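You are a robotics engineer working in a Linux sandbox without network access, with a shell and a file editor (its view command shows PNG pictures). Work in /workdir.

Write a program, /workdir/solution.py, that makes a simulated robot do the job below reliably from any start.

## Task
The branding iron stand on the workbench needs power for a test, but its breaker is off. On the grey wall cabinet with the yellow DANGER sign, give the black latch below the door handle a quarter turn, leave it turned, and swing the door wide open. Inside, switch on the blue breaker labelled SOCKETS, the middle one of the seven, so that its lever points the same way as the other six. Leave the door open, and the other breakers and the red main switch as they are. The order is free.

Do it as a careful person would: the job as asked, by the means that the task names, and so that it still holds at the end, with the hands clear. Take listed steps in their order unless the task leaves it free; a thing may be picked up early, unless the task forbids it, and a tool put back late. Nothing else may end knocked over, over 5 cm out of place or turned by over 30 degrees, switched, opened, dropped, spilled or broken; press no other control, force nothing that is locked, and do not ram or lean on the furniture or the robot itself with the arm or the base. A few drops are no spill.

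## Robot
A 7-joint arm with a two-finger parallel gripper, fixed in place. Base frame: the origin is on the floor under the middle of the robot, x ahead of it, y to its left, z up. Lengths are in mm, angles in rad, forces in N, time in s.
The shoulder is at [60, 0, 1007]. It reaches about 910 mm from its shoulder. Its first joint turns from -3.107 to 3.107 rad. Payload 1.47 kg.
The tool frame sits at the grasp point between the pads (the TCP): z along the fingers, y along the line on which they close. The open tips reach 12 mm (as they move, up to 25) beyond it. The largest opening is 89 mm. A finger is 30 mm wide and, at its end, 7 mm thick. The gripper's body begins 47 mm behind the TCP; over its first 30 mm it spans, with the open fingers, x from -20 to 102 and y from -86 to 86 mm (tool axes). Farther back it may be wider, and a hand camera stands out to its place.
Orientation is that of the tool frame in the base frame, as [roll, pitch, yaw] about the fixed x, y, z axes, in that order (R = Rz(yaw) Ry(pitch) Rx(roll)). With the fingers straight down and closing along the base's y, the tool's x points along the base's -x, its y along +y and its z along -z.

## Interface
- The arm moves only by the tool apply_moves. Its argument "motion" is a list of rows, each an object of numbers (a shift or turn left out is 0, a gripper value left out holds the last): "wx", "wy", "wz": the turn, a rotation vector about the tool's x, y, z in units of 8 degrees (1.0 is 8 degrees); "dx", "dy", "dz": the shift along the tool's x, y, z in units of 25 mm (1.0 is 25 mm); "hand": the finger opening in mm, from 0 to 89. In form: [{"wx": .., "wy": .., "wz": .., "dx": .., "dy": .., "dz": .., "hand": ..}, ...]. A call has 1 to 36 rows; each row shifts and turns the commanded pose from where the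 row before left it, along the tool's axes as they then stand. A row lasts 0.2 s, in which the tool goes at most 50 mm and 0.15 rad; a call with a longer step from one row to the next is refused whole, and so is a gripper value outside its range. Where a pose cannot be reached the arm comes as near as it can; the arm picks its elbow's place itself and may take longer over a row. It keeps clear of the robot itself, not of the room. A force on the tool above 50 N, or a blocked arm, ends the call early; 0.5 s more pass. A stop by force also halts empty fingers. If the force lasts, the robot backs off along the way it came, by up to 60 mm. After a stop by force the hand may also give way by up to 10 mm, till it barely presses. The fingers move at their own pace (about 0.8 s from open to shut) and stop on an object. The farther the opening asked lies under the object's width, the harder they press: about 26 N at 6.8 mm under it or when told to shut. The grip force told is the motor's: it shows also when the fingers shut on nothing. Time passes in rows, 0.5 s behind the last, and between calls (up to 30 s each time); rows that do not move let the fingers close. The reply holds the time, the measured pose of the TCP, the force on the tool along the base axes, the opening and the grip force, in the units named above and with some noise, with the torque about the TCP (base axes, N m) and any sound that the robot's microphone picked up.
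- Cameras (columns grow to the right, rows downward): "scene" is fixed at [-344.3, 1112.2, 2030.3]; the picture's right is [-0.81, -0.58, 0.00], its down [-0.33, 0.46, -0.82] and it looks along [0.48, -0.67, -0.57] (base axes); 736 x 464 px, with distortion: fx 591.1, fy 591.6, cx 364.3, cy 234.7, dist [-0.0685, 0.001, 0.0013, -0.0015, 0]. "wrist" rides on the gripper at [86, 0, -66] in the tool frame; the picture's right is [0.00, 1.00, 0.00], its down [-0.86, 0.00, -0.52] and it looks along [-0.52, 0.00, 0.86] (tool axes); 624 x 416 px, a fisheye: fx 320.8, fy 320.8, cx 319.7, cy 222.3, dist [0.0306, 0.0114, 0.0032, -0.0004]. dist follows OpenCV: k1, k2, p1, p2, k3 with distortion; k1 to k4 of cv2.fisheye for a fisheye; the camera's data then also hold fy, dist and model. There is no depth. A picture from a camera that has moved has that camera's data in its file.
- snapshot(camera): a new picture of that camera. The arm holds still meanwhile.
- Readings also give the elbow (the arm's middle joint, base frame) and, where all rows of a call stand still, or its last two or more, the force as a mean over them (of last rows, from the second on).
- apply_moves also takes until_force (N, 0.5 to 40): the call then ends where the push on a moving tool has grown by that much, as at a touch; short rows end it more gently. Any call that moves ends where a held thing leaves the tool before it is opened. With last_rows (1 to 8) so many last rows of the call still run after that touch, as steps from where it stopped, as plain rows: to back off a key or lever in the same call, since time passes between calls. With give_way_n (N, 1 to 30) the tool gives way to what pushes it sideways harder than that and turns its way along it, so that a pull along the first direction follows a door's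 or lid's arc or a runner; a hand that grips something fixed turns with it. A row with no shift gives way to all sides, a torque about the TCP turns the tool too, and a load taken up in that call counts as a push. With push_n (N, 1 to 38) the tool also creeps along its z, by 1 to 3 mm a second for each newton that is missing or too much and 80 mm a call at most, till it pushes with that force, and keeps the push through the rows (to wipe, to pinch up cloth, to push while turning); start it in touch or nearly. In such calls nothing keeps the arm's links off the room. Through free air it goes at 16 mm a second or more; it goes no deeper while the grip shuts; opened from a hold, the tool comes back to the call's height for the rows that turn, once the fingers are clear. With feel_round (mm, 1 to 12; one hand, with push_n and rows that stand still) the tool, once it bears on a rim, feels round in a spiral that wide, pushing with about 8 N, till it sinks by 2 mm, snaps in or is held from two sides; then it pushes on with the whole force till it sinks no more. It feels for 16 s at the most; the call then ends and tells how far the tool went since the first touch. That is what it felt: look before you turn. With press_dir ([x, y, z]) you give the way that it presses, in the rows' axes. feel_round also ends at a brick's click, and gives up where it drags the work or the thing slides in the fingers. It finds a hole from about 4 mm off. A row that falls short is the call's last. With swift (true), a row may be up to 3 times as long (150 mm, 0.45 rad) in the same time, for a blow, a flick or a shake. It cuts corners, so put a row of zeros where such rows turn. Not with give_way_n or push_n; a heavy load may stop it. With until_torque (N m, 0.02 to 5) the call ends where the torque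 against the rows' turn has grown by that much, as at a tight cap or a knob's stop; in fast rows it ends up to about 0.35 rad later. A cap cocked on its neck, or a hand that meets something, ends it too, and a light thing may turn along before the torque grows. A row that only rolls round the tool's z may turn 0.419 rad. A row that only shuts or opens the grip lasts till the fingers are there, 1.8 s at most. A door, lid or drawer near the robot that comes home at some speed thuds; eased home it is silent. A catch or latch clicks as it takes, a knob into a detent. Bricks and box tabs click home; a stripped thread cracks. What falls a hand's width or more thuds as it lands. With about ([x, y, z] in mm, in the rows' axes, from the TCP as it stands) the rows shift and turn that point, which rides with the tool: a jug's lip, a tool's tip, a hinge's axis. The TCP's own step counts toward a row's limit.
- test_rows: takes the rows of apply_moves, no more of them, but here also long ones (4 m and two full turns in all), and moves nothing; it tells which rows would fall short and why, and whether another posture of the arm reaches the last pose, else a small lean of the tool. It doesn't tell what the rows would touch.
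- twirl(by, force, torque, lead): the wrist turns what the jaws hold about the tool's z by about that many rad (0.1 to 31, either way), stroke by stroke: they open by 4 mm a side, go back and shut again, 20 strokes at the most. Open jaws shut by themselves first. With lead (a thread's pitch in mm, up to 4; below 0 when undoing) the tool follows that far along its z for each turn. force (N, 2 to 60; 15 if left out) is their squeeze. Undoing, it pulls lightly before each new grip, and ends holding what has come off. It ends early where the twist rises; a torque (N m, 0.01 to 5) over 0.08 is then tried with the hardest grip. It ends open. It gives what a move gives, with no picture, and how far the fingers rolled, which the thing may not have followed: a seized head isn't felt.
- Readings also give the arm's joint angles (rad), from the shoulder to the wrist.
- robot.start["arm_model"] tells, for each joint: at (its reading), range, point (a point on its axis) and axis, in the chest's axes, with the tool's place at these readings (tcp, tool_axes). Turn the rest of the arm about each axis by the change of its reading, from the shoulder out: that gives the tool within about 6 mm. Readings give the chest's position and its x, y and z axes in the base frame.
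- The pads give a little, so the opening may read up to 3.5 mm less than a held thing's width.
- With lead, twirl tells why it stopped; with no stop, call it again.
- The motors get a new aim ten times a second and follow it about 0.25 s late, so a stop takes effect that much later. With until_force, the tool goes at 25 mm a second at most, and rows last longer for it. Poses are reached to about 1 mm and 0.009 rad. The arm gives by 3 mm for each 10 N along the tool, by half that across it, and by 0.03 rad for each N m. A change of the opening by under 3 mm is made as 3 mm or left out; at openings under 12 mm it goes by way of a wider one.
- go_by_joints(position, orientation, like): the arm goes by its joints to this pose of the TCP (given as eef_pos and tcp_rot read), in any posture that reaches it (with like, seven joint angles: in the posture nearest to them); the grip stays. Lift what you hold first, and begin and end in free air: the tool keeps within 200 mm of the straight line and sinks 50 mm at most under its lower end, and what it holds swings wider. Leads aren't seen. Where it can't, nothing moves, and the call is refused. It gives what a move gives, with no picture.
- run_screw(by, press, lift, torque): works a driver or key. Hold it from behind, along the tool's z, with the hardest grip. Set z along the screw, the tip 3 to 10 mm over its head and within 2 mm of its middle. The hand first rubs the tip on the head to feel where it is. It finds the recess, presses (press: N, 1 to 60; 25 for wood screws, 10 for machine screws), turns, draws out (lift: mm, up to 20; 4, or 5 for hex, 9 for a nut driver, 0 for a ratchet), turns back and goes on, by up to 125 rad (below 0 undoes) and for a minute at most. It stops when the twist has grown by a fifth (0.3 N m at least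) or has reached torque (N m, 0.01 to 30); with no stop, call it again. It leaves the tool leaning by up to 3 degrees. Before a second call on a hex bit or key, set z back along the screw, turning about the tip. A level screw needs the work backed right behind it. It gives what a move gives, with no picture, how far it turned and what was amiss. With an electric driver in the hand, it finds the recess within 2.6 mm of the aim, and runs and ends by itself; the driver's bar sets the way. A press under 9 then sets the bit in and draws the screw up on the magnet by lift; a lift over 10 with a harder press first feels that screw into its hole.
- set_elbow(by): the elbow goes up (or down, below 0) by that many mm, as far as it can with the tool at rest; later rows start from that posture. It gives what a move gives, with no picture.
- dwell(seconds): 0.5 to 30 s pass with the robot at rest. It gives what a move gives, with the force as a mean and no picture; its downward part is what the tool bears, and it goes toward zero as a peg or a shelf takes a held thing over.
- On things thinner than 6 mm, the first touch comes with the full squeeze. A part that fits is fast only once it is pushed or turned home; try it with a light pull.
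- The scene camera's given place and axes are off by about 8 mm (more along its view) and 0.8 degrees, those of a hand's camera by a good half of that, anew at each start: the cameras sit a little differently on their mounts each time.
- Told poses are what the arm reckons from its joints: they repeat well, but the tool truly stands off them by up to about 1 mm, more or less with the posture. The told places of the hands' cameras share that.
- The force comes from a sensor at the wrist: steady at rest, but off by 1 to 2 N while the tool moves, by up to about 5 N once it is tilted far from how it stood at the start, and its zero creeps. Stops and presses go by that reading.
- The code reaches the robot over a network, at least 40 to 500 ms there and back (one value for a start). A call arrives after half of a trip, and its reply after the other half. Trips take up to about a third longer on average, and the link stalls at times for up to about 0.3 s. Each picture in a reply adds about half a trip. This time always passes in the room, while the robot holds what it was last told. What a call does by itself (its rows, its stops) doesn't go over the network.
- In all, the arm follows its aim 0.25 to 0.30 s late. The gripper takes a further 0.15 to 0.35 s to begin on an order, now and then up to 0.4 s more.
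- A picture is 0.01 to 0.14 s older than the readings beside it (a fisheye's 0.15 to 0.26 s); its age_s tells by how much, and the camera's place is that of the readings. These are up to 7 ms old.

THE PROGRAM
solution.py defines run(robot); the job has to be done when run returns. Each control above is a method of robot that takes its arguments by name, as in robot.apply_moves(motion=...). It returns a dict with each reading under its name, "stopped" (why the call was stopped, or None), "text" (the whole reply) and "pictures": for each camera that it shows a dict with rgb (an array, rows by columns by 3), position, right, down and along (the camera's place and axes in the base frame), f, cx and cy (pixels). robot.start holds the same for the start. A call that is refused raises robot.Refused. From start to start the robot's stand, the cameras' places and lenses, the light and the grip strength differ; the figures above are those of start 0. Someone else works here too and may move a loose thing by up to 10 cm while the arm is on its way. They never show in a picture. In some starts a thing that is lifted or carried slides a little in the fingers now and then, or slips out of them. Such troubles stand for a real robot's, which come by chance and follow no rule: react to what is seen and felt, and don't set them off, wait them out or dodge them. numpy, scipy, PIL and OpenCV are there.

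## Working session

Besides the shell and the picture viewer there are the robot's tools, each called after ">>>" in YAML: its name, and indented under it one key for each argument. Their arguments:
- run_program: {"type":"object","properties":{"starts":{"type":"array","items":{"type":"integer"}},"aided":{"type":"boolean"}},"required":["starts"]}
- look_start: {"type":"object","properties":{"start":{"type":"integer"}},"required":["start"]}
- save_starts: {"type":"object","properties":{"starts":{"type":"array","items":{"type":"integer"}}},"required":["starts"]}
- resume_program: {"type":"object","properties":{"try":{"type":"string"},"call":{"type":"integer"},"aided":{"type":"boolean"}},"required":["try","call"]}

Start 0 reads:
time_s: 0.0
eef_pos: [327.1, 4.1, 1229.3]
tcp_rot: [-3.141, 0.0, 3.141]
force: [0.0, 0.0, 0.0]
ft_torque: [0.0, 0.0, 0.0]
grip_width: 88.8
grasp_force: 0.0
joint angles: [-1.525, -0.904, 0.571, 1.691, 0.55, 2.192, 2.335]
elbow: [78.9, 204.0, 1223.1]
chest position: [0.2, -0.1, 1007.1]
chest axes: [[1.0, 0.0, 0.0], [0.0, 1.0, 0.0], [0.0, 0.0, 1.0]]
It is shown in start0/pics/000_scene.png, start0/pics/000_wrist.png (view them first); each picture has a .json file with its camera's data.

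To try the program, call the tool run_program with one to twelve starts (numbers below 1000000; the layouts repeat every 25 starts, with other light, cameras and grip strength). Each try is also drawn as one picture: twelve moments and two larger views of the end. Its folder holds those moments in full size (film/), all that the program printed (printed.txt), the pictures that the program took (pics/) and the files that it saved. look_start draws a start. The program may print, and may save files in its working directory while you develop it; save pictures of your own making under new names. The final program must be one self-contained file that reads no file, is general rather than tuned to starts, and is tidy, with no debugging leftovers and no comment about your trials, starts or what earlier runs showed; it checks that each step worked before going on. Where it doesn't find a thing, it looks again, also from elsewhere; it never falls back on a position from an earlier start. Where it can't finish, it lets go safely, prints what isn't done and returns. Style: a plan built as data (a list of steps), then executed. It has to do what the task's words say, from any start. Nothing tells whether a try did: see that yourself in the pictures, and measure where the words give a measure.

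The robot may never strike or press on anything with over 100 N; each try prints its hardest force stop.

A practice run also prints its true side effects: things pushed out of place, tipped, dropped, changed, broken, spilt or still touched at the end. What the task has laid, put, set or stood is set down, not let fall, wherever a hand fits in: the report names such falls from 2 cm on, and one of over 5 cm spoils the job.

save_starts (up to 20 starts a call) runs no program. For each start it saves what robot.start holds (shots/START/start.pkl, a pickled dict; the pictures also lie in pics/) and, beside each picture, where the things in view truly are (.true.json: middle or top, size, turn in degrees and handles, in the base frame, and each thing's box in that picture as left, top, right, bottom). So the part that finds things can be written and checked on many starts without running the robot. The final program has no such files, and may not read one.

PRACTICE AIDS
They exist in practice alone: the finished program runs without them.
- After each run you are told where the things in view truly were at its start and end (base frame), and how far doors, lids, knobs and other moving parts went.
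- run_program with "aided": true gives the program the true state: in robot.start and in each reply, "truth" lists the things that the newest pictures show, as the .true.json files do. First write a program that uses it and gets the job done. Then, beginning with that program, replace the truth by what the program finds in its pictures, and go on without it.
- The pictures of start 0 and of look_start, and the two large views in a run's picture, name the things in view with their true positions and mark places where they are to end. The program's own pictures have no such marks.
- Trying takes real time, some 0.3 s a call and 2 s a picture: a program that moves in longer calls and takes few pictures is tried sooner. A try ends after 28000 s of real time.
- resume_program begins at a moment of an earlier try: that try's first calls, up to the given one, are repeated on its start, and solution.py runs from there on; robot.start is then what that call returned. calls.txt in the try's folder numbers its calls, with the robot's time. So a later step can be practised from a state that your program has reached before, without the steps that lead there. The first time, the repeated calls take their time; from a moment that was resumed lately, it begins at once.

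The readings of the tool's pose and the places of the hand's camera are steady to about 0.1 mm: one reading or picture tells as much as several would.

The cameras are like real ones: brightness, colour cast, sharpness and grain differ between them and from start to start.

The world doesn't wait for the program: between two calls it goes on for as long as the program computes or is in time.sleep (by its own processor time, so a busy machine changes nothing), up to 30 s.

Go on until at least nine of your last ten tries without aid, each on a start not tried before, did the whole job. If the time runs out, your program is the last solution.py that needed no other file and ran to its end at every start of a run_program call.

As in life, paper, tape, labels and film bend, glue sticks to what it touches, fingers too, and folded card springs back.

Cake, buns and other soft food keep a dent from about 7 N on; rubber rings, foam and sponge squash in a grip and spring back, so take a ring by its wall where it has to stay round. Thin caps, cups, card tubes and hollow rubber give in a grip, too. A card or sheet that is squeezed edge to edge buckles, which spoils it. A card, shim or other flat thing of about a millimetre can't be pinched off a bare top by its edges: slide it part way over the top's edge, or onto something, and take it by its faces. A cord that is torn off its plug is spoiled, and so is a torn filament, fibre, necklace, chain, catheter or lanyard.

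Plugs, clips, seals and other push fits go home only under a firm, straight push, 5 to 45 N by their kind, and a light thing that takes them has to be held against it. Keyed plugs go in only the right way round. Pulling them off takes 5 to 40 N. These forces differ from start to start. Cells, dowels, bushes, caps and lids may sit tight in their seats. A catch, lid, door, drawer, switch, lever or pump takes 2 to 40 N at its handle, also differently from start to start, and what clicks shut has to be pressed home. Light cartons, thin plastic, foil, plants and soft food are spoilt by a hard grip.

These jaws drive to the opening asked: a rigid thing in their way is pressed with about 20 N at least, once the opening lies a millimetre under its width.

```bash
cd /workdir; ls -laR . | head -50; cat start0/pics/*.json; nproc; python3 -c "import cv2, scipy, numpy, sys; print(cv2.__version__, scipy.__version__, numpy.__version__, sys.version)"; pip list 2>/dev/null
```

```text
.:
total 16
drwxr-xr-x  4 agent agent 4096 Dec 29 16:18 .
drwxr-xr-x 22 root  root  4096 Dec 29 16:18 ..
drwxr-xr-x  2 agent agent 4096 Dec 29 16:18 pics
drwxr-xr-x  3 agent agent 4096 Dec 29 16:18 start0

./pics:
total 8
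drwxr-xr-x 2 agent agent 4096 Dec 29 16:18 .
drwxr-xr-x 4 agent agent 4096 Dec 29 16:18 ..

./start0:
total 12
drwxr-xr-x 3 agent agent 4096 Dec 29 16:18 .
drwxr-xr-x 4 agent agent 4096 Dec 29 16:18 ..
drwxr-xr-x 2 agent agent 4096 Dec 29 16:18 pics

./start0/pics:
total 812
drwxr-xr-x 2 agent agent   4096 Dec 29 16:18 .
drwxr-xr-x 3 agent agent   4096 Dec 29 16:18 ..
-rw-r--r-- 1 agent agent    277 Jan  1  1970 000_scene.json
-rw-r--r-- 1 agent agent 468618 Jan  1  1970 000_scene.png
-rw-r--r-- 1 agent agent    267 Jan  1  1970 000_wrist.json
-rw-r--r-- 1 agent agent 343100 Jan  1  1970 000_wrist.png
{"position": [-344.3, 1112.2, 2030.3], "right": [-0.8112, -0.5848, 0.0], "down": [-0.3325, 0.4611, -0.8227], "along": [0.4811, -0.6673, -0.5685], "f": 591.1, "cx": 364.3, "cy": 234.7, "fy": 591.6, "dist": [-0.0685, 0.001, 0.0013, -0.0015, 0], "model": "radial", "age_s": 0.139}{"position": [240.5, 3.3, 1296.1], "right": [-0.0013, 1.0, 0.0006], "down": [0.8562, 0.0008, 0.5165], "along": [0.5165, 0.0013, -0.8562], "f": 320.8, "cx": 319.7, "cy": 222.3, "fy": 320.8, "dist": [0.0306, 0.0114, 0.0032, -0.0004], "model": "fisheye", "age_s": 0.259}2
4.12.0 1.16.1 2.3.5 3.13.15 (main, Aug  5 2026, 12:25:43) [GCC 15.3.0]
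```

View /workdir/start0/pics/000_scene.png

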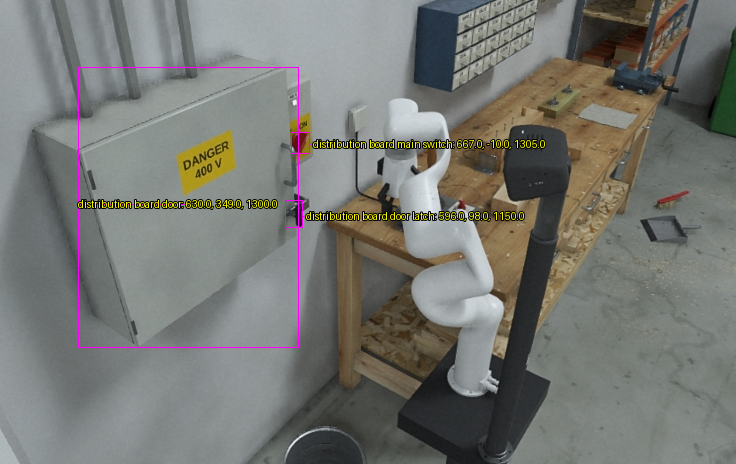

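View /workdir/start0/pics/000_wrist.png

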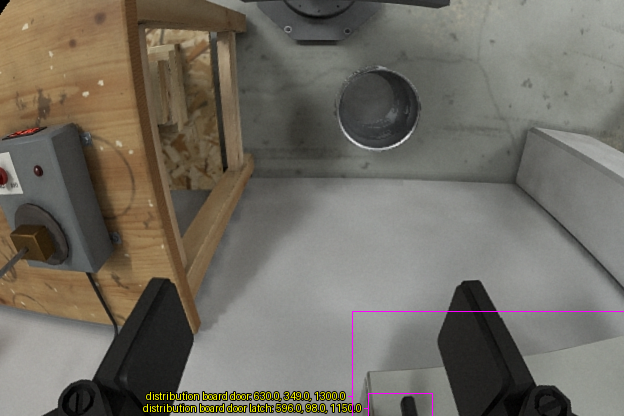

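>>> save_starts:
  starts: [0,1,2,3,4,5,6,7,8,9,10,11,12,13,14]

```text
shots/0: start.pkl, pics/000_scene.true.json, pics/000_wrist.true.json
shots/1: start.pkl, pics/000_scene.true.json, pics/000_wrist.true.json
shots/2: start.pkl, pics/000_scene.true.json, pics/000_wrist.true.json
shots/3: start.pkl, pics/000_scene.true.json, pics/000_wrist.true.json
shots/4: start.pkl, pics/000_scene.true.json, pics/000_wrist.true.json
shots/5: start.pkl, pics/000_scene.true.json, pics/000_wrist.true.json
shots/6: start.pkl, pics/000_scene.true.json, pics/000_wrist.true.json
shots/7: start.pkl, pics/000_scene.true.json, pics/000_wrist.true.json
shots/8: start.pkl, pics/000_scene.true.json, pics/000_wrist.true.json
shots/9: start.pkl, pics/000_scene.true.json, pics/000_wrist.true.json
shots/10: start.pkl, pics/000_scene.true.json, pics/000_wrist.true.json
shots/11: start.pkl, pics/000_scene.true.json, pics/000_wrist.true.json
shots/12: start.pkl, pics/000_scene.true.json, pics/000_wrist.true.json
shots/13: start.pkl, pics/000_scene.true.json, pics/000_wrist.true.json
shots/14: start.pkl, pics/000_scene.true.json, pics/000_wrist.true.json
```

>>> look_start:
  start: 1

```text
time_s: 0.0
eef_pos: [325.0, 33.8, 1229.7]
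tcp_rot: [-3.14, 0.002, 3.141]
force: [0.0, 0.0, 0.0]
ft_torque: [0.0, 0.0, 0.0]
grip_width: 88.8
grasp_force: 0.0
joint angles: [0.771, -0.593, -0.337, 1.745, -0.202, 1.955, -2.73]
elbow: [-15.9, -98.0, 1278.0]
chest position: [-0.1, -0.2, 1007.0]
chest axes: [[1.0, 0.0, 0.0], [0.0, 1.0, 0.0], [0.0, 0.0, 1.0]]
pictures: runs/002_start1/pics/000_scene.png, runs/002_start1/pics/000_wrist.png
```

```bash
cd /workdir; cat shots/0/pics/*.true.json; echo; python3 -c "
import pickle
d=pickle.load(open('shots/0/start.pkl','rb'))
for k,v in d.items():
    if k=='pictures':
        for c,p in v.items(): print(c,{a:(b if a!='rgb' else b.shape) for a,b in p.items()})
    else: print(k,v)
"
python3 -c "
import json,pickle
for s in range(15):
    t=json.load(open(f'shots/{s}/pics/000_scene.true.json'))
    d=pickle.load(open(f'shots/{s}/start.pkl','rb'))
    print(s,d['eef_pos'],d['pictures']['scene']['position'],d['pictures']['scene']['along'])
    print('   ',t)
"
```

```text
{"time_s": 0.0, "things": [{"name": "distribution board door latch", "centre": [596.0, 98.0, 1150.0], "handles": [[581.0, 105.0, 1150.0]], "moves": "turns", "axis": [-1.0, 0.0, 0.0], "pivot": [622.0, 105.0, 1150.0], "now": -0.0, "shut_open": [0.0, 90.0], "box": [285, 200, 302, 227]}, {"name": "distribution board door", "centre": [630.0, 349.0, 1300.0], "handles": [[586.0, 106.0, 1300.0]], "moves": "turns", "axis": [0.0, 0.0, -1.0], "pivot": [622.0, 630.0, 1050.0], "now": 0.0, "shut_open": [0.0, 110.0], "box": [78, 67, 298, 347]}, {"name": "distribution board main switch", "centre": [667.0, -10.0, 1305.0], "handles": [[658.0, -10.0, 1305.0]], "moves": "turns", "axis": [1.0, 0.0, 0.0], "pivot": [680.0, -10.0, 1305.0], "now": 90.0, "shut_open": [0.0, 90.0], "box": [291, 132, 309, 153]}]}{"time_s": 0.0, "things":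 [{"name": "distribution board door latch", "centre": [596.0, 98.0, 1150.0], "handles": [[581.0, 105.0, 1150.0]], "moves": "turns", "axis": [-1.0, 0.0, 0.0], "pivot": [622.0, 105.0, 1150.0], "now": -0.0, "shut_open": [0.0, 90.0], "box": [368, 393, 432, 458]}, {"name": "distribution board door", "centre": [630.0, 349.0, 1300.0], "handles": [[586.0, 106.0, 1300.0]], "moves": "turns", "axis": [0.0, 0.0, -1.0], "pivot": [622.0, 630.0, 1050.0], "now": 0.0, "shut_open": [0.0, 110.0], "box": [352, 311, 701, 567]}, {"name": "distribution board main switch", "centre": [667.0, -10.0, 1305.0], "handles": [[658.0, -10.0, 1305.0]], "moves": "turns", "axis": [1.0, 0.0, 0.0], "pivot": [680.0, -10.0, 1305.0], "now": 90.0, "shut_open": [0.0, 90.0]}]}
stopped None
text time_s: 0.0
eef_pos: [327.1, 4.1, 1229.3]
tcp_rot: [-3.141, 0.0, 3.141]
force: [0.0, 0.0, 0.0]
ft_torque: [0.0, 0.0, 0.0]
grip_width: 88.8
grasp_force: 0.0
joint angles: [-1.525, -0.904, 0.571, 1.691, 0.55, 2.192, 2.335]
elbow: [78.9, 204.0, 1223.1]
chest position: [0.2, -0.1, 1007.1]
chest axes: [[1.0, 0.0, 0.0], [0.0, 1.0, 0.0], [0.0, 0.0, 1.0]]
time_s 0.0
eef_pos [327.1, 4.1, 1229.3]
tcp_rot [-3.141, 0.0, 3.141]
force [0.0, 0.0, 0.0]
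ft_torque [0.0, 0.0, 0.0]
grip_width 88.8
grasp_force 0.0
joint angles [-1.525, -0.904, 0.571, 1.691, 0.55, 2.192, 2.335]
elbow [78.9, 204.0, 1223.1]
chest position [0.2, -0.1, 1007.1]
chest axes [[1.0, 0.0, 0.0], [0.0, 1.0, 0.0], [0.0, 0.0, 1.0]]
scene {'position': array([-344.3, 1112.2, 2030.3]), 'right': array([-0.8112, -0.5848,  0.    ]), 'down': array([-0.3325,  0.4611, -0.8227]), 'along': array([ 0.4811, -0.6673, -0.5685]), 'f': 591.1, 'cx': 364.3, 'cy': 234.7, 'fy': 591.6, 'dist': array([-0.0685,  0.001 ,  0.0013, -0.0015,  0.    ]), 'model': 'radial', 'age_s': 0.139, 'rgb': (464, 736, 3)}
wrist {'position': array([ 240.5,    3.3, 1296.1]), 'right': array([-1.3e-03,  1.0e+00,  6.0e-04]), 'down': array([8.562e-01, 8.000e-04, 5.165e-01]), 'along': array([ 0.5165,  0.0013, -0.8562]), 'f': 320.8, 'cx': 319.7, 'cy': 222.3, 'fy': 320.8, 'dist': array([ 0.0306,  0.0114,  0.0032, -0.0004]), 'model': 'fisheye', 'age_s': 0.259, 'rgb': (416, 624, 3)}
arm_model {'at': [-1.52594, -0.90426, 0.57072, 1.69105, 0.54943, 2.19266, 2.33543], 'range': [[-3.05433, 3.05433], [-2.02458, 2.05949], [-3.05433, 3.05433], [-0.05236, 3.15905], [-3.05433, 3.05433], [-1.65806, 3.10669], [-3.05433, 3.05433]], 'point': [[60.0, 0.0, 0.0], [60.0, 0.0, 0.0], [49.7, 230.0, 181.2], [79.2, 204.0, 215.9], [274.6, 59.0, 469.1], [274.6, 59.0, 469.1], [327.3, 4.2, 372.1]], 'axis': [[0.0, 0.0, 1.0], [0.999, 0.0448, 0.0], [-0.0352, 0.7852, 0.6183], [0.8257, 0.3714, -0.4246], [0.5631, -0.5863, 0.5824], [0.7213, 0.6927, -0.0001], [-0.0002, 0.0, -1.0]], 'slides': [False, False, False, False, False, False, False], 'tcp': [327.2, 4.2, 222.3], 'tool_axes': [[-1.0, -0.0005, 0.0002], [-0.0005, 1.0, 0.0], [-0.0002, 0.0, -1.0]]}
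0 [327.1, 4.1, 1229.3] [-344.3 1112.2 2030.3] [ 0.4811 -0.6673 -0.5685]
    {'time_s': 0.0, 'things': [{'name': 'distribution board door latch', 'centre': [596.0, 98.0, 1150.0], 'handles': [[581.0, 105.0, 1150.0]], 'moves': 'turns', 'axis': [-1.0, 0.0, 0.0], 'pivot': [622.0, 105.0, 1150.0], 'now': -0.0, 'shut_open': [0.0, 90.0], 'box': [285, 200, 302, 227]}, {'name': 'distribution board door', 'centre': [630.0, 349.0, 1300.0], 'handles': [[586.0, 106.0, 1300.0]], 'moves': 'turns', 'axis': [0.0, 0.0, -1.0], 'pivot': [622.0, 630.0, 1050.0], 'now': 0.0, 'shut_open': [0.0, 110.0], 'box': [78, 67, 298, 347]}, {'name': 'distribution board main switch', 'centre': [667.0, -10.0, 1305.0], 'handles': [[658.0, -10.0, 1305.0]], 'moves': 'turns', 'axis': [1.0, 0.0, 0.0], 'pivot': [680.0, -10.0, 1305.0], 'now': 90.0, 'shut_open': [0.0, 90.0], 'box': [291, 132, 309, 153]}]}
1 [325.0, 33.8, 1229.7] [  63.5  770.8 2074.1] [ 0.0684 -0.5248 -0.8484]
    {'time_s': 0.0, 'things': [{'name': 'distribution board door latch', 'centre': [496.0, 98.0, 1150.0], 'handles': [[481.0, 105.0, 1150.0]], 'moves': 'turns', 'axis': [-1.0, 0.0, 0.0], 'pivot': [522.0, 105.0, 1150.0], 'now': -0.0, 'shut_open': [0.0, 90.0], 'box': [175, 155, 204, 193]}, {'name': 'distribution board door', 'centre': [530.0, 349.0, 1300.0], 'handles': [[486.0, 106.0, 1300.0]], 'moves': 'turns', 'axis': [0.0, 0.0, -1.0], 'pivot': [522.0, 630.0, 1050.0], 'now': 0.0, 'shut_open': [0.0, 110.0], 'box': [-16, -2, 194, 458]}, {'name': 'distribution board main switch', 'centre': [567.0, -10.0, 1305.0], 'handles': [[558.0, -10.0, 1305.0]], 'moves': 'turns', 'axis': [1.0, 0.0, 0.0], 'pivot': [580.0, -10.0, 1305.0], 'now': 90.0, 'shut_open': [0.0, 90.0], 'box': [141, 65, 161, 98]}]}
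2 [326.3, 17.4, 1229.6] [  67.1 1025.3 1800.3] [ 0.1086 -0.8433 -0.5264]
    {'time_s': 0.0, 'things': [{'name': 'distribution board door latch', 'centre': [546.0, 98.0, 1150.0], 'handles': [[531.0, 105.0, 1150.0]], 'moves': 'turns', 'axis': [-1.0, 0.0, 0.0], 'pivot': [572.0, 105.0, 1150.0], 'now': -0.0, 'shut_open': [0.0, 90.0], 'box': [180, 234, 207, 267]}, {'name': 'distribution board door', 'centre': [580.0, 349.0, 1300.0], 'handles': [[536.0, 106.0, 1300.0]], 'moves': 'turns', 'axis': [0.0, 0.0, -1.0], 'pivot': [572.0, 630.0, 1050.0], 'now': 0.0, 'shut_open': [0.0, 110.0], 'box': [-17, 52, 196, 478]}, {'name': 'distribution board main switch', 'centre': [617.0, -10.0, 1305.0], 'handles': [[608.0, -10.0, 1305.0]], 'moves': 'turns', 'axis': [1.0, 0.0, 0.0], 'pivot': [630.0, -10.0, 1305.0], 'now': 90.0, 'shut_open': [0.0, 90.0], 'box': [169, 145, 184, 173]}]}
3 [326.9, 3.8, 1229.6] [ 211.9 1016.3 1854.8] [ 0.001  -0.8151 -0.5793]
    {'time_s': 0.0, 'things': [{'name': 'distribution board door latch', 'centre': [596.0, 98.0, 1150.0], 'handles': [[581.0, 105.0, 1150.0]], 'moves': 'turns', 'axis': [-1.0, 0.0, 0.0], 'pivot': [622.0, 105.0, 1150.0], 'now': -0.0, 'shut_open': [0.0, 90.0], 'box': [160, 230, 189, 263]}, {'name': 'distribution board door', 'centre': [630.0, 349.0, 1300.0], 'handles': [[586.0, 106.0, 1300.0]], 'moves': 'turns', 'axis': [0.0, 0.0, -1.0], 'pivot': [622.0, 630.0, 1050.0], 'now': 0.0, 'shut_open': [0.0, 110.0], 'box': [-16, 49, 177, 478]}, {'name': 'distribution board main switch', 'centre': [667.0, -10.0, 1305.0], 'handles': [[658.0, -10.0, 1305.0]], 'moves': 'turns', 'axis': [1.0, 0.0, 0.0], 'pivot': [680.0, -10.0, 1305.0], 'now': 90.0, 'shut_open': [0.0, 90.0], 'box': [142, 140, 152, 169]}]}
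4 [325.0, 34.2, 1229.4] [ 128.   777.  2078.4] [-0.0026 -0.5337 -0.8457]
    {'time_s': 0.0, 'things': [{'name': 'distribution board door latch', 'centre': [496.0, 98.0, 1150.0], 'handles': [[481.0, 105.0, 1150.0]], 'moves': 'turns', 'axis': [-1.0, 0.0, 0.0], 'pivot': [522.0, 105.0, 1150.0], 'now': -0.0, 'shut_open': [0.0, 90.0], 'box': [171, 169, 200, 205]}, {'name': 'distribution board door', 'centre': [530.0, 349.0, 1300.0], 'handles': [[486.0, 106.0, 1300.0]], 'moves': 'turns', 'axis': [0.0, 0.0, -1.0], 'pivot': [522.0, 630.0, 1050.0], 'now': 0.0, 'shut_open': [0.0, 110.0], 'box': [-15, 17, 189, 478]}, {'name': 'distribution board main switch', 'centre': [567.0, -10.0, 1305.0], 'handles': [[558.0, -10.0, 1305.0]], 'moves': 'turns', 'axis': [1.0, 0.0, 0.0], 'pivot': [580.0, -10.0, 1305.0], 'now': 90.0, 'shut_open': [0.0, 90.0], 'box': [130, 82, 149, 114]}]}
5 [326.3, 17.7, 1229.5] [-165.5  791.6 1956.8] [ 0.3853 -0.5624 -0.7316]
    {'time_s': 0.0, 'things': [{'name': 'distribution board door latch', 'centre': [546.0, 98.0, 1150.0], 'handles': [[531.0, 105.0, 1150.0]], 'moves': 'turns', 'axis': [-1.0, 0.0, 0.0], 'pivot': [572.0, 105.0, 1150.0], 'now': -0.0, 'shut_open': [0.0, 90.0], 'box': [255, 147, 279, 183]}, {'name': 'distribution board door', 'centre': [580.0, 349.0, 1300.0], 'handles': [[536.0, 106.0, 1300.0]], 'moves': 'turns', 'axis': [0.0, 0.0, -1.0], 'pivot': [572.0, 630.0, 1050.0], 'now': 0.0, 'shut_open': [0.0, 110.0], 'box': [-19, -9, 274, 359]}, {'name': 'distribution board main switch', 'centre': [617.0, -10.0, 1305.0], 'handles': [[608.0, -10.0, 1305.0]], 'moves': 'turns', 'axis': [1.0, 0.0, 0.0], 'pivot': [630.0, -10.0, 1305.0], 'now': 90.0, 'shut_open': [0.0, 90.0], 'box': [258, 57, 282, 86]}]}
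6 [326.9, 4.2, 1229.4] [-162.7  782.4 1942.8] [ 0.4414 -0.5495 -0.7094]
    {'time_s': 0.0, 'things': [{'name': 'distribution board door latch', 'centre': [596.0, 98.0, 1150.0], 'handles': [[581.0, 105.0, 1150.0]], 'moves': 'turns', 'axis': [-1.0, 0.0, 0.0], 'pivot': [622.0, 105.0, 1150.0], 'now': -0.0, 'shut_open': [0.0, 90.0], 'box': [278, 149, 301, 184]}, {'name': 'distribution board door', 'centre': [630.0, 349.0, 1300.0], 'handles': [[586.0, 106.0, 1300.0]], 'moves': 'turns', 'axis': [0.0, 0.0, -1.0], 'pivot': [622.0, 630.0, 1050.0], 'now': 0.0, 'shut_open': [0.0, 110.0], 'box': [-19, -9, 296, 350]}, {'name': 'distribution board main switch', 'centre': [667.0, -10.0, 1305.0], 'handles': [[658.0, -10.0, 1305.0]], 'moves': 'turns', 'axis': [1.0, 0.0, 0.0], 'pivot': [680.0, -10.0, 1305.0], 'now': 90.0, 'shut_open': [0.0, 90.0], 'box': [283, 59, 307, 88]}]}
7 [324.9, 33.3, 1229.4] [-266.1 1006.2 2234.6] [ 0.3338 -0.5761 -0.7461]
    {'time_s': 0.0, 'things': [{'name': 'distribution board door latch', 'centre': [496.0, 98.0, 1150.0], 'handles': [[481.0, 105.0, 1150.0]], 'moves': 'turns', 'axis': [-1.0, 0.0, 0.0], 'pivot': [522.0, 105.0, 1150.0], 'now': -0.0, 'shut_open': [0.0, 90.0], 'box': [272, 157, 291, 188]}, {'name': 'distribution board door', 'centre': [530.0, 349.0, 1300.0], 'handles': [[486.0, 106.0, 1300.0]], 'moves': 'turns', 'axis': [0.0, 0.0, -1.0], 'pivot': [522.0, 630.0, 1050.0], 'now': 0.0, 'shut_open': [0.0, 110.0], 'box': [58, 27, 285, 339]}, {'name': 'distribution board main switch', 'centre': [567.0, -10.0, 1305.0], 'handles': [[558.0, -10.0, 1305.0]], 'moves': 'turns', 'axis': [1.0, 0.0, 0.0], 'pivot': [580.0, -10.0, 1305.0], 'now': 90.0, 'shut_open': [0.0, 90.0], 'box': [270, 84, 289, 108]}]}
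8 [326.5, 17.7, 1229.6] [ 328.1 1015.7 1840.1] [-0.1711 -0.8224 -0.5425]
    {'time_s': 0.0, 'things': [{'name': 'distribution board door latch', 'centre': [546.0, 98.0, 1150.0], 'handles': [[531.0, 105.0, 1150.0]], 'moves': 'turns', 'axis': [-1.0, 0.0, 0.0], 'pivot': [572.0, 105.0, 1150.0], 'now': -0.0, 'shut_open': [0.0, 90.0], 'box': [136, 286, 167, 321]}, {'name': 'distribution board door', 'centre': [580.0, 349.0, 1300.0], 'handles': [[536.0, 106.0, 1300.0]], 'moves': 'turns', 'axis': [0.0, 0.0, -1.0], 'pivot': [572.0, 630.0, 1050.0], 'now': 0.0, 'shut_open': [0.0, 110.0], 'box': [-18, 95, 151, 478]}]}
9 [327.2, 4.3, 1229.5] [-167.3 1164.1 2102.1] [ 0.3249 -0.7056 -0.6298]
    {'time_s': 0.0, 'things': [{'name': 'distribution board door latch', 'centre': [596.0, 98.0, 1150.0], 'handles': [[581.0, 105.0, 1150.0]], 'moves': 'turns', 'axis': [-1.0, 0.0, 0.0], 'pivot': [622.0, 105.0, 1150.0], 'now': -0.0, 'shut_open': [0.0, 90.0], 'box': [257, 188, 277, 217]}, {'name': 'distribution board door', 'centre': [630.0, 349.0, 1300.0], 'handles': [[586.0, 106.0, 1300.0]], 'moves': 'turns', 'axis': [0.0, 0.0, -1.0], 'pivot': [622.0, 630.0, 1050.0], 'now': 0.0, 'shut_open': [0.0, 110.0], 'box': [58, 54, 269, 367]}, {'name': 'distribution board main switch', 'centre': [667.0, -10.0, 1305.0], 'handles': [[658.0, -10.0, 1305.0]], 'moves': 'turns', 'axis': [1.0, 0.0, 0.0], 'pivot': [680.0, -10.0, 1305.0], 'now': 90.0, 'shut_open': [0.0, 90.0], 'box': [256, 117, 271, 141]}]}
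10 [323.9, 34.0, 1230.1] [ -46.8  805.1 2018.5] [ 0.1885 -0.5652 -0.8031]
    {'time_s': 0.0, 'things': [{'name': 'distribution board door latch', 'centre': [496.0, 98.0, 1150.0], 'handles': [[481.0, 105.0, 1150.0]], 'moves': 'turns', 'axis': [-1.0, 0.0, 0.0], 'pivot': [522.0, 105.0, 1150.0], 'now': -0.0, 'shut_open': [0.0, 90.0], 'box': [206, 146, 233, 184]}, {'name': 'distribution board door', 'centre': [530.0, 349.0, 1300.0], 'handles': [[486.0, 106.0, 1300.0]], 'moves': 'turns', 'axis': [0.0, 0.0, -1.0], 'pivot': [522.0, 630.0, 1050.0], 'now': 0.0, 'shut_open': [0.0, 110.0], 'box': [-18, -9, 225, 425]}, {'name': 'distribution board main switch', 'centre': [567.0, -10.0, 1305.0], 'handles': [[558.0, -10.0, 1305.0]], 'moves': 'turns', 'axis': [1.0, 0.0, 0.0], 'pivot': [580.0, -10.0, 1305.0], 'now': 90.0, 'shut_open': [0.0, 90.0], 'box': [189, 52, 211, 84]}]}
11 [326.2, 17.4, 1229.3] [-334.1  713.  1878.4] [ 0.6139 -0.4751 -0.6304]
    {'time_s': 0.0, 'things': [{'name': 'distribution board door latch', 'centre': [546.0, 98.0, 1150.0], 'handles': [[531.0, 105.0, 1150.0]], 'moves': 'turns', 'axis': [-1.0, 0.0, 0.0], 'pivot': [572.0, 105.0, 1150.0], 'now': -0.0, 'shut_open': [0.0, 90.0], 'box': [329, 169, 355, 203]}, {'name': 'distribution board door', 'centre': [580.0, 349.0, 1300.0], 'handles': [[536.0, 106.0, 1300.0]], 'moves': 'turns', 'axis': [0.0, 0.0, -1.0], 'pivot': [572.0, 630.0, 1050.0], 'now': 0.0, 'shut_open': [0.0, 110.0], 'box': [14, -10, 345, 317]}, {'name': 'distribution board main switch', 'centre': [617.0, -10.0, 1305.0], 'handles': [[608.0, -10.0, 1305.0]], 'moves': 'turns', 'axis': [1.0, 0.0, 0.0], 'pivot': [630.0, -10.0, 1305.0], 'now': 90.0, 'shut_open': [0.0, 90.0], 'box': [350, 81, 375, 109]}]}
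12 [327.0, 3.9, 1229.5] [ 200.9 -254.4 2082.5] [ 0.0415  0.6062 -0.7942]
    {'time_s': 0.0, 'things': [{'name': 'distribution board door latch', 'centre': [596.0, 98.0, 1150.0], 'handles': [[581.0, 105.0, 1150.0]], 'moves': 'turns', 'axis': [-1.0, 0.0, 0.0], 'pivot': [622.0, 105.0, 1150.0], 'now': -0.0, 'shut_open': [0.0, 90.0], 'box': [536, 365, 576, 407]}, {'name': 'distribution board door', 'centre': [630.0, 349.0, 1300.0], 'handles': [[586.0, 106.0, 1300.0]], 'moves': 'turns', 'axis': [0.0, 0.0, -1.0], 'pivot': [622.0, 630.0, 1050.0], 'now': 0.0, 'shut_open': [0.0, 110.0], 'box': [493, 32, 681, 411]}, {'name': 'distribution board main switch', 'centre': [667.0, -10.0, 1305.0], 'handles': [[658.0, -10.0, 1305.0]], 'moves': 'turns', 'axis': [1.0, 0.0, 0.0], 'pivot': [680.0, -10.0, 1305.0], 'now': 90.0, 'shut_open': [0.0, 90.0], 'box': [625, 382, 663, 421]}]}
13 [324.7, 34.1, 1229.5] [ -90.3  884.7 1925.1] [ 0.2354 -0.6741 -0.7001]
    {'time_s': 0.0, 'things': [{'name': 'distribution board door latch', 'centre': [496.0, 98.0, 1150.0], 'handles': [[481.0, 105.0, 1150.0]], 'moves': 'turns', 'axis': [-1.0, 0.0, 0.0], 'pivot': [522.0, 105.0, 1150.0], 'now': -0.0, 'shut_open': [0.0, 90.0], 'box': [215, 162, 242, 199]}, {'name': 'distribution board door', 'centre': [530.0, 349.0, 1300.0], 'handles': [[486.0, 106.0, 1300.0]], 'moves': 'turns', 'axis': [0.0, 0.0, -1.0], 'pivot': [522.0, 630.0, 1050.0], 'now': 0.0, 'shut_open': [0.0, 110.0], 'box': [-18, -9, 233, 429]}, {'name': 'distribution board main switch', 'centre': [567.0, -10.0, 1305.0], 'handles': [[558.0, -10.0, 1305.0]], 'moves': 'turns', 'axis': [1.0, 0.0, 0.0], 'pivot': [580.0, -10.0, 1305.0], 'now': 90.0, 'shut_open': [0.0, 90.0], 'box': [203, 68, 225, 99]}]}
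14 [326.2, 18.2, 1229.1] [-285.8  958.5 2247.3] [ 0.394  -0.5332 -0.7487]
    {'time_s': 0.0, 'things': [{'name': 'distribution board door latch', 'centre': [546.0, 98.0, 1150.0], 'handles': [[531.0, 105.0, 1150.0]], 'moves': 'turns', 'axis': [-1.0, 0.0, 0.0], 'pivot': [572.0, 105.0, 1150.0], 'now': -0.0, 'shut_open': [0.0, 90.0], 'box': [292, 162, 309, 191]}, {'name': 'distribution board door', 'centre': [580.0, 349.0, 1300.0], 'handles': [[536.0, 106.0, 1300.0]], 'moves': 'turns', 'axis': [0.0, 0.0, -1.0], 'pivot': [572.0, 630.0, 1050.0], 'now': 0.0, 'shut_open': [0.0, 110.0], 'box': [79, 36, 304, 325]}, {'name': 'distribution board main switch', 'centre': [617.0, -10.0, 1305.0], 'handles': [[608.0, -10.0, 1305.0]], 'moves': 'turns', 'axis': [1.0, 0.0, 0.0], 'pivot': [630.0, -10.0, 1305.0], 'now': 90.0, 'shut_open': [0.0, 90.0], 'box': [296, 91, 316, 115]}]}
```

```bash
cd /workdir; python3 -c "
from PIL import Image
ims=[Image.open(f'shots/{s}/pics/000_scene.png') for s in range(15)]
print([i.size for i in ims])
for n,(a,b) in enumerate([(0,6),(6,12),(12,15)]):
    W=Image.new('RGB',(736*2,464*3))
    for k,i in enumerate(ims[a:b]): W.paste(i,((k%2)*736,(k//2)*464))
    W.save(f'pics/m{n}.png')
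"
```

```text
[(736, 464), (736, 464), (736, 464), (736, 464), (736, 464), (736, 464), (736, 464), (736, 464), (736, 464), (736, 464), (736, 464), (736, 464), (736, 464), (736, 464), (736, 464)]
```

View /workdir/pics/m0.png

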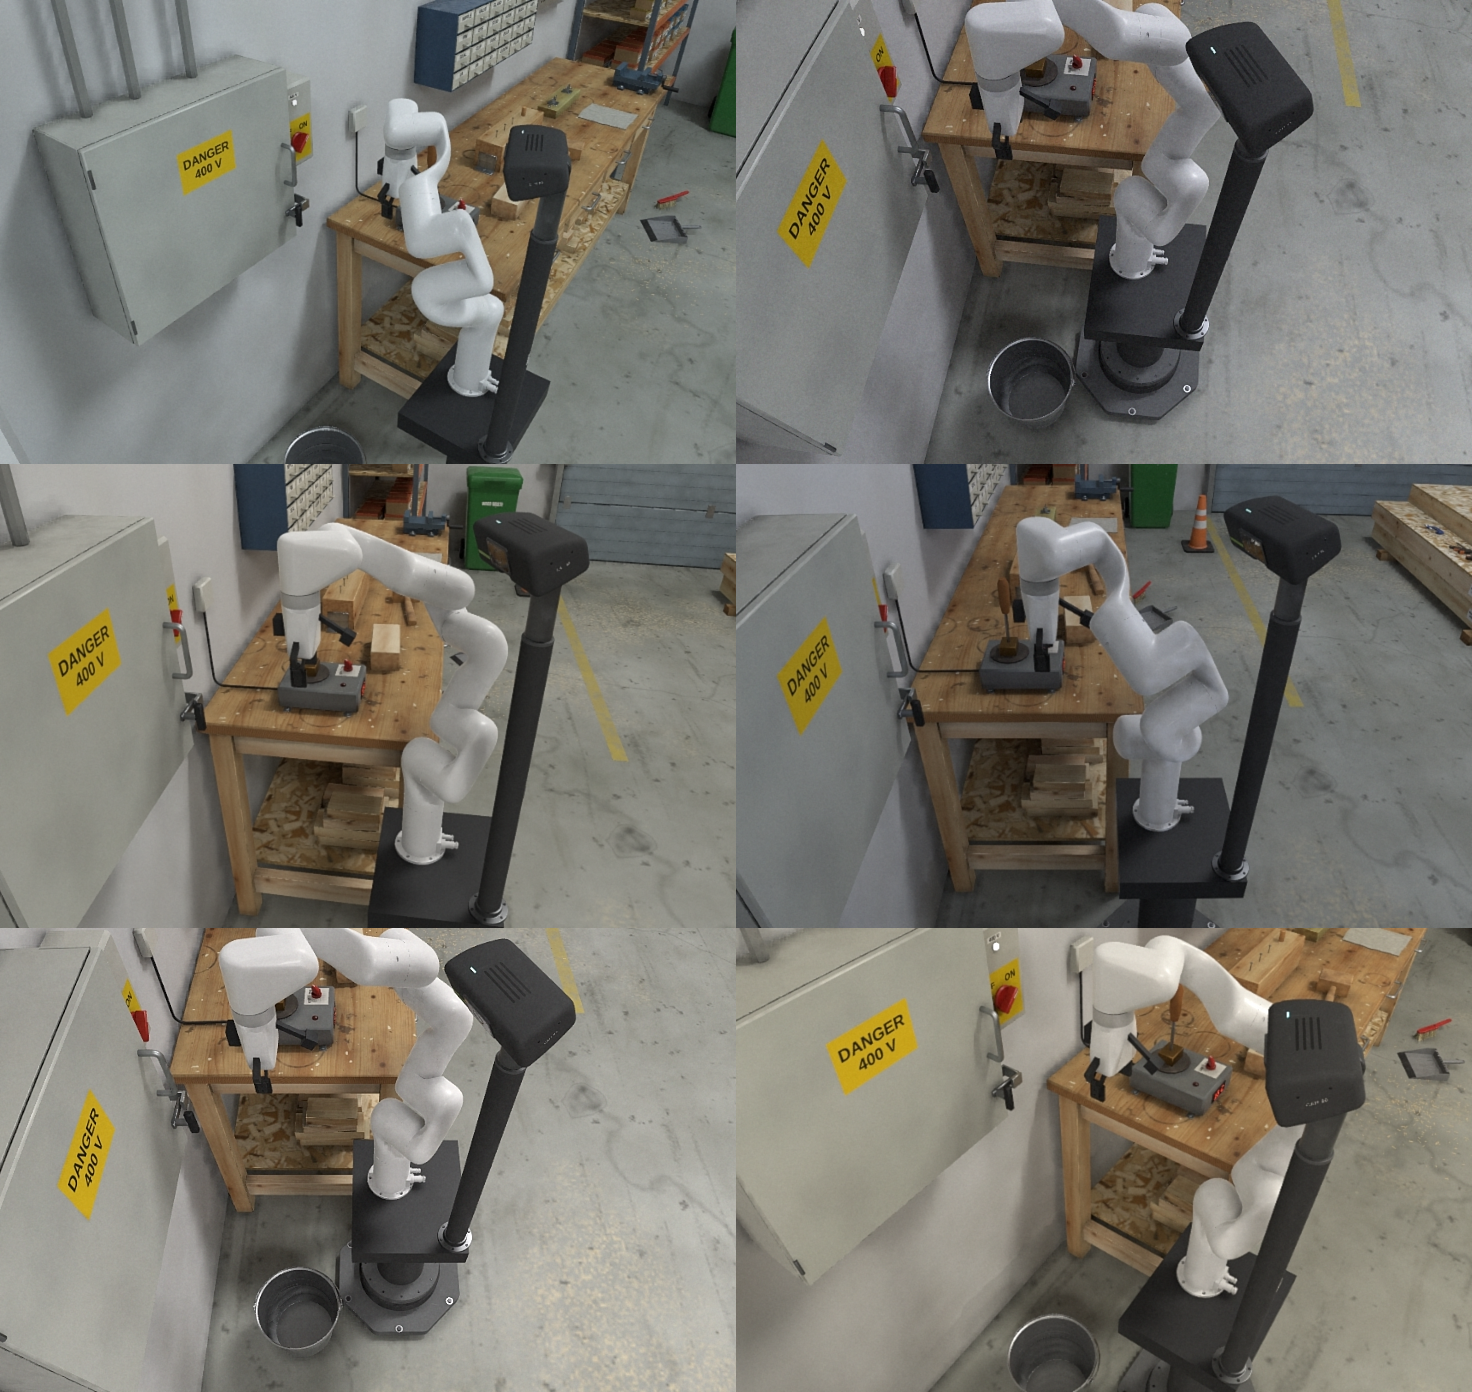

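View /workdir/pics/m1.png

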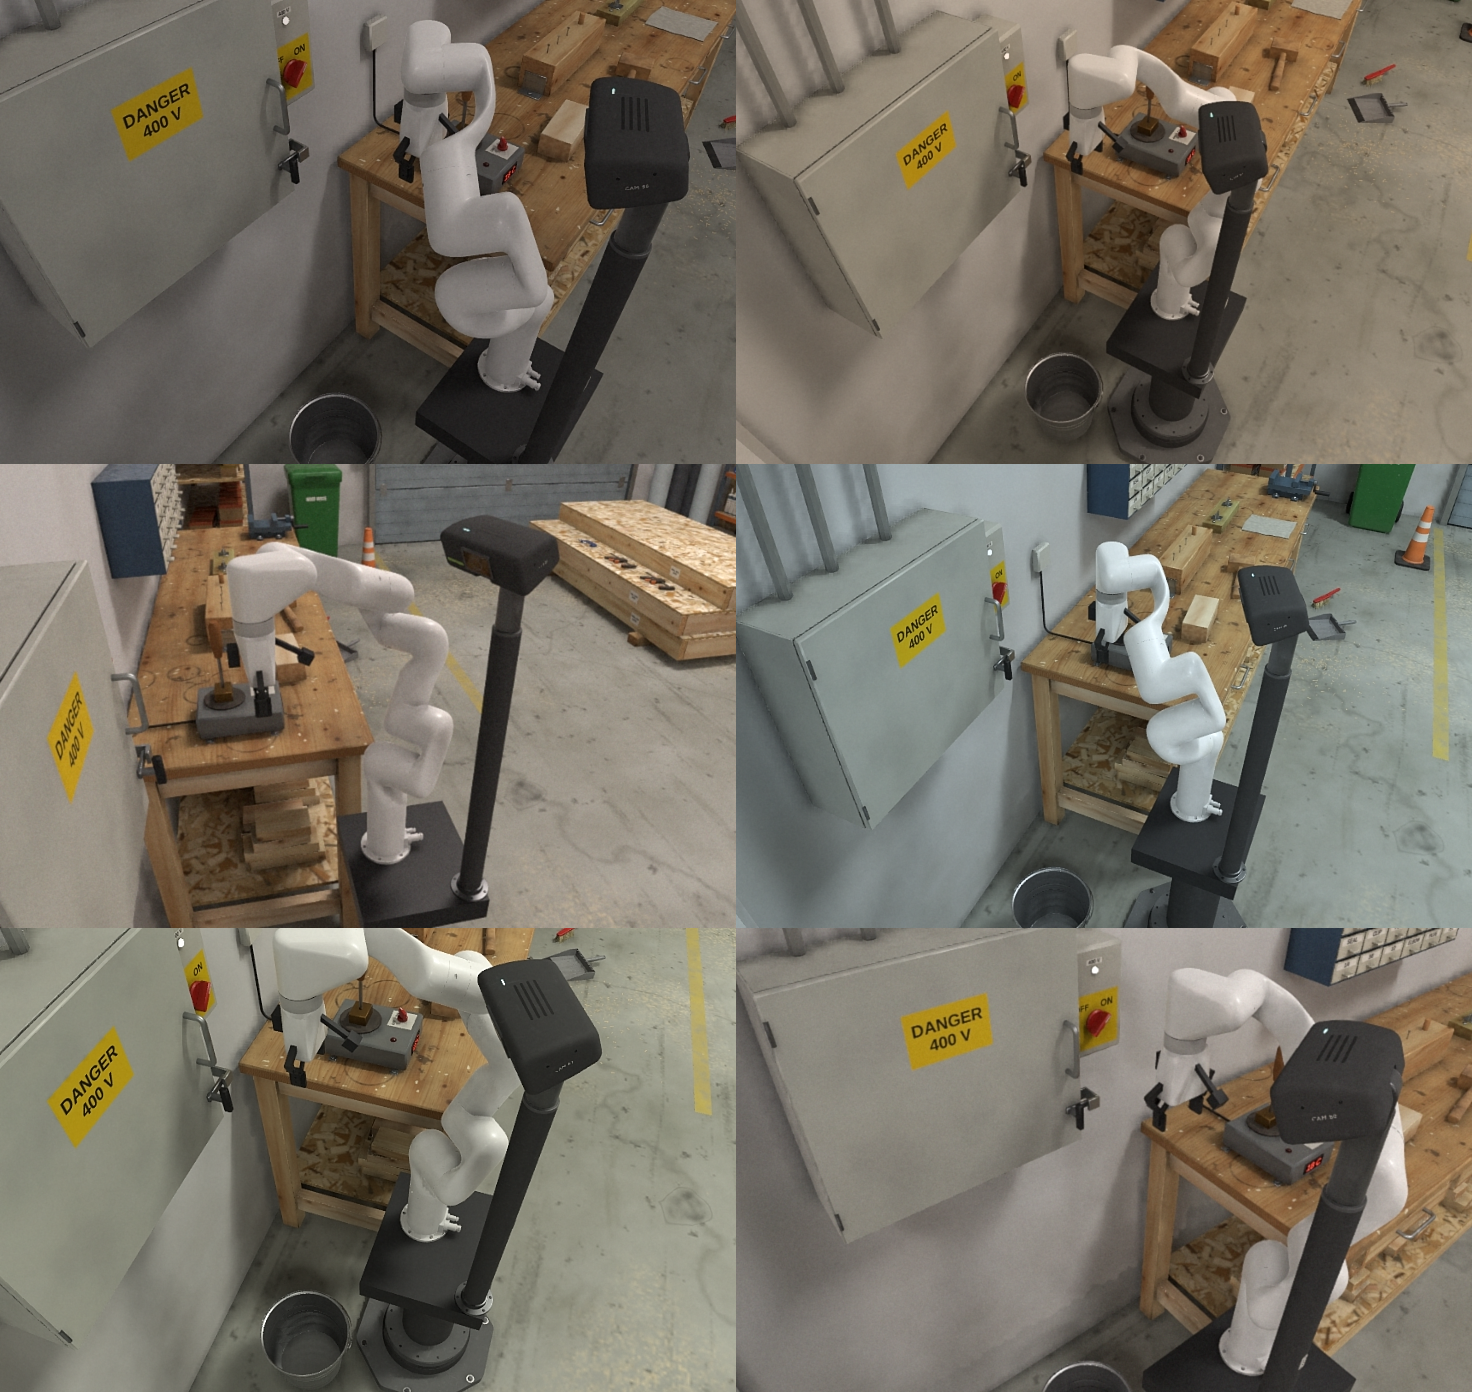

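>>> save_starts:
  starts: [15,16,17,18,19,20,21,22,23,24]

```text
shots/15: start.pkl, pics/000_scene.true.json, pics/000_wrist.true.json
shots/16: start.pkl, pics/000_scene.true.json, pics/000_wrist.true.json
shots/17: start.pkl, pics/000_scene.true.json, pics/000_wrist.true.json
shots/18: start.pkl, pics/000_scene.true.json, pics/000_wrist.true.json
shots/19: start.pkl, pics/000_scene.true.json, pics/000_wrist.true.json
shots/20: start.pkl, pics/000_scene.true.json, pics/000_wrist.true.json
shots/21: start.pkl, pics/000_scene.true.json, pics/000_wrist.true.json
shots/22: start.pkl, pics/000_scene.true.json, pics/000_wrist.true.json
shots/23: start.pkl, pics/000_scene.true.json, pics/000_wrist.true.json
shots/24: start.pkl, pics/000_scene.true.json, pics/000_wrist.true.json
```

```bash
cd /workdir; python3 -c "
import json,pickle
for s in range(25):
    t=json.load(open(f'shots/{s}/pics/000_scene.true.json'))
    d=pickle.load(open(f'shots/{s}/start.pkl','rb'))
    w=d['pictures']['wrist']
    print(s,d['eef_pos'],d['joint angles'],d['pictures']['scene']['position'],[x['pivot'] for x in t['things']][:2], w['f'],w['cx'],w['cy'],w['rgb'].shape)
"
python3 -c "
from PIL import Image
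ims=[Image.open(f'shots/{s}/pics/000_scene.png').resize((490,309)) for s in range(12,25)]
W=Image.new('RGB',(490*3,309*5))
for k,i in enumerate(ims): W.paste(i,((k%3)*490,(k//3)*309))
W.save(f'pics/m2.png')
i=Image.open('shots/11/pics/000_scene.png').crop((300,70,400,220)).resize((600,900),Image.LANCZOS)
j=Image.open('shots/8/pics/000_scene.png').crop((100,190,200,340)).resize((600,900),Image.LANCZOS)
W=Image.new('RGB',(1200,900));W.paste(i,(0,0));W.paste(j,(600,0));W.save('pics/z.png')
"
```

```text
0 [327.1, 4.1, 1229.3] [-1.525, -0.904, 0.571, 1.691, 0.55, 2.192, 2.335] [-344.3 1112.2 2030.3] [[622.0, 105.0, 1150.0], [622.0, 630.0, 1050.0]] 320.8 319.7 222.3 (416, 624, 3)
1 [325.0, 33.8, 1229.7] [0.771, -0.593, -0.337, 1.745, -0.202, 1.955, -2.73] [  63.5  770.8 2074.1] [[522.0, 105.0, 1150.0], [522.0, 630.0, 1050.0]] 320.8 319.7 222.3 (416, 624, 3)
2 [326.3, 17.4, 1229.6] [0.766, -0.606, -0.363, 1.745, -0.222, 1.962, -2.765] [  67.1 1025.3 1800.3] [[572.0, 105.0, 1150.0], [572.0, 630.0, 1050.0]] 320.8 319.7 222.3 (416, 624, 3)
3 [326.9, 3.8, 1229.6] [-1.525, -0.904, 0.569, 1.691, 0.548, 2.192, 2.335] [ 211.9 1016.3 1854.8] [[622.0, 105.0, 1150.0], [622.0, 630.0, 1050.0]] 320.8 319.7 222.3 (416, 624, 3)
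4 [325.0, 34.2, 1229.4] [0.771, -0.593, -0.337, 1.747, -0.201, 1.955, -2.73] [ 128.   777.  2078.4] [[522.0, 105.0, 1150.0], [522.0, 630.0, 1050.0]] 320.8 319.7 222.3 (416, 624, 3)
5 [326.3, 17.7, 1229.5] [0.764, -0.606, -0.363, 1.745, -0.22, 1.962, -2.763] [-165.5  791.6 1956.8] [[572.0, 105.0, 1150.0], [572.0, 630.0, 1050.0]] 320.8 319.7 222.3 (416, 624, 3)
6 [326.9, 4.2, 1229.4] [-1.527, -0.904, 0.569, 1.691, 0.55, 2.192, 2.335] [-162.7  782.4 1942.8] [[622.0, 105.0, 1150.0], [622.0, 630.0, 1050.0]] 320.8 319.7 222.3 (416, 624, 3)
7 [324.9, 33.3, 1229.4] [0.771, -0.593, -0.339, 1.747, -0.201, 1.955, -2.728] [-266.1 1006.2 2234.6] [[522.0, 105.0, 1150.0], [522.0, 630.0, 1050.0]] 320.8 319.7 222.3 (416, 624, 3)
8 [326.5, 17.7, 1229.6] [0.766, -0.604, -0.363, 1.745, -0.22, 1.962, -2.763] [ 328.1 1015.7 1840.1] [[572.0, 105.0, 1150.0], [572.0, 630.0, 1050.0]] 320.8 319.7 222.3 (416, 624, 3)
9 [327.2, 4.3, 1229.5] [-1.525, -0.904, 0.571, 1.691, 0.55, 2.192, 2.335] [-167.3 1164.1 2102.1] [[622.0, 105.0, 1150.0], [622.0, 630.0, 1050.0]] 320.8 319.7 222.3 (416, 624, 3)
10 [323.9, 34.0, 1230.1] [0.771, -0.595, -0.335, 1.745, -0.202, 1.957, -2.728] [ -46.8  805.1 2018.5] [[522.0, 105.0, 1150.0], [522.0, 630.0, 1050.0]] 320.8 319.7 222.3 (416, 624, 3)
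11 [326.2, 17.4, 1229.3] [0.764, -0.606, -0.363, 1.745, -0.22, 1.962, -2.763] [-334.1  713.  1878.4] [[572.0, 105.0, 1150.0], [572.0, 630.0, 1050.0]] 320.8 319.7 222.3 (416, 624, 3)
12 [327.0, 3.9, 1229.5] [-1.527, -0.904, 0.571, 1.691, 0.55, 2.194, 2.335] [ 200.9 -254.4 2082.5] [[622.0, 105.0, 1150.0], [622.0, 630.0, 1050.0]] 320.8 319.7 222.3 (416, 624, 3)
13 [324.7, 34.1, 1229.5] [0.771, -0.593, -0.337, 1.747, -0.201, 1.955, -2.73] [ -90.3  884.7 1925.1] [[522.0, 105.0, 1150.0], [522.0, 630.0, 1050.0]] 320.8 319.7 222.3 (416, 624, 3)
14 [326.2, 18.2, 1229.1] [0.764, -0.602, -0.361, 1.745, -0.22, 1.963, -2.766] [-285.8  958.5 2247.3] [[572.0, 105.0, 1150.0], [572.0, 630.0, 1050.0]] 320.8 319.7 222.3 (416, 624, 3)
15 [324.5, 34.1, 1229.2] [0.771, -0.592, -0.337, 1.747, -0.201, 1.957, -2.73] [  98.1  930.2 1936.3] [[522.0, 105.0, 1150.0], [522.0, 630.0, 1050.0]] 320.8 319.7 222.3 (416, 624, 3)
16 [326.5, 18.2, 1229.6] [0.766, -0.604, -0.361, 1.745, -0.22, 1.962, -2.763] [-448.5 1021.5 2068. ] [[572.0, 105.0, 1150.0], [572.0, 630.0, 1050.0]] 320.8 319.7 222.3 (416, 624, 3)
17 [326.9, 17.8, 1229.1] [0.766, -0.604, -0.363, 1.745, -0.22, 1.96, -2.765] [ 230.7  819.7 2059.6] [[572.0, 105.0, 1150.0], [572.0, 630.0, 1050.0]] 320.8 319.7 222.3 (416, 624, 3)
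18 [327.0, 18.1, 1229.3] [1.004, -0.663, -0.461, 1.737, -0.304, 1.998, -2.641] [ -85.8  973.5 1799.5] [[572.0, 105.0, 1150.0], [572.0, 630.0, 1050.0]] 320.8 319.7 222.3 (416, 624, 3)
19 [326.4, 17.5, 1229.5] [0.764, -0.604, -0.363, 1.745, -0.22, 1.962, -2.765] [ -84.7  803.8 1993.9] [[572.0, 105.0, 1150.0], [572.0, 630.0, 1050.0]] 320.8 319.7 222.3 (416, 624, 3)
20 [326.1, 17.3, 1229.3] [0.764, -0.606, -0.363, 1.745, -0.22, 1.962, -2.763] [-111.7  880.6 1904.5] [[572.0, 105.0, 1150.0], [572.0, 630.0, 1050.0]] 320.8 319.7 222.3 (416, 624, 3)
21 [326.5, 17.9, 1229.5] [0.764, -0.604, -0.363, 1.745, -0.22, 1.962, -2.765] [ 240.4  805.3 2070.7] [[572.0, 105.0, 1150.0], [572.0, 630.0, 1050.0]] 320.8 319.7 222.3 (416, 624, 3)
22 [326.7, 17.2, 1229.6] [0.764, -0.604, -0.363, 1.744, -0.22, 1.962, -2.765] [ 114.5  807.5 2057.8] [[572.0, 105.0, 1150.0], [572.0, 630.0, 1050.0]] 320.8 319.7 222.3 (416, 624, 3)
23 [326.6, 18.4, 1229.4] [0.766, -0.604, -0.363, 1.745, -0.22, 1.962, -2.765] [ -48.7 1091.6 2242.5] [[572.0, 105.0, 1150.0], [572.0, 630.0, 1050.0]] 320.8 319.7 222.3 (416, 624, 3)
24 [326.4, 17.7, 1229.5] [0.764, -0.604, -0.363, 1.745, -0.22, 1.962, -2.763] [ 131.1  871.3 2006.9] [[572.0, 105.0, 1150.0], [572.0, 630.0, 1050.0]] 320.8 319.7 222.3 (416, 624, 3)
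```

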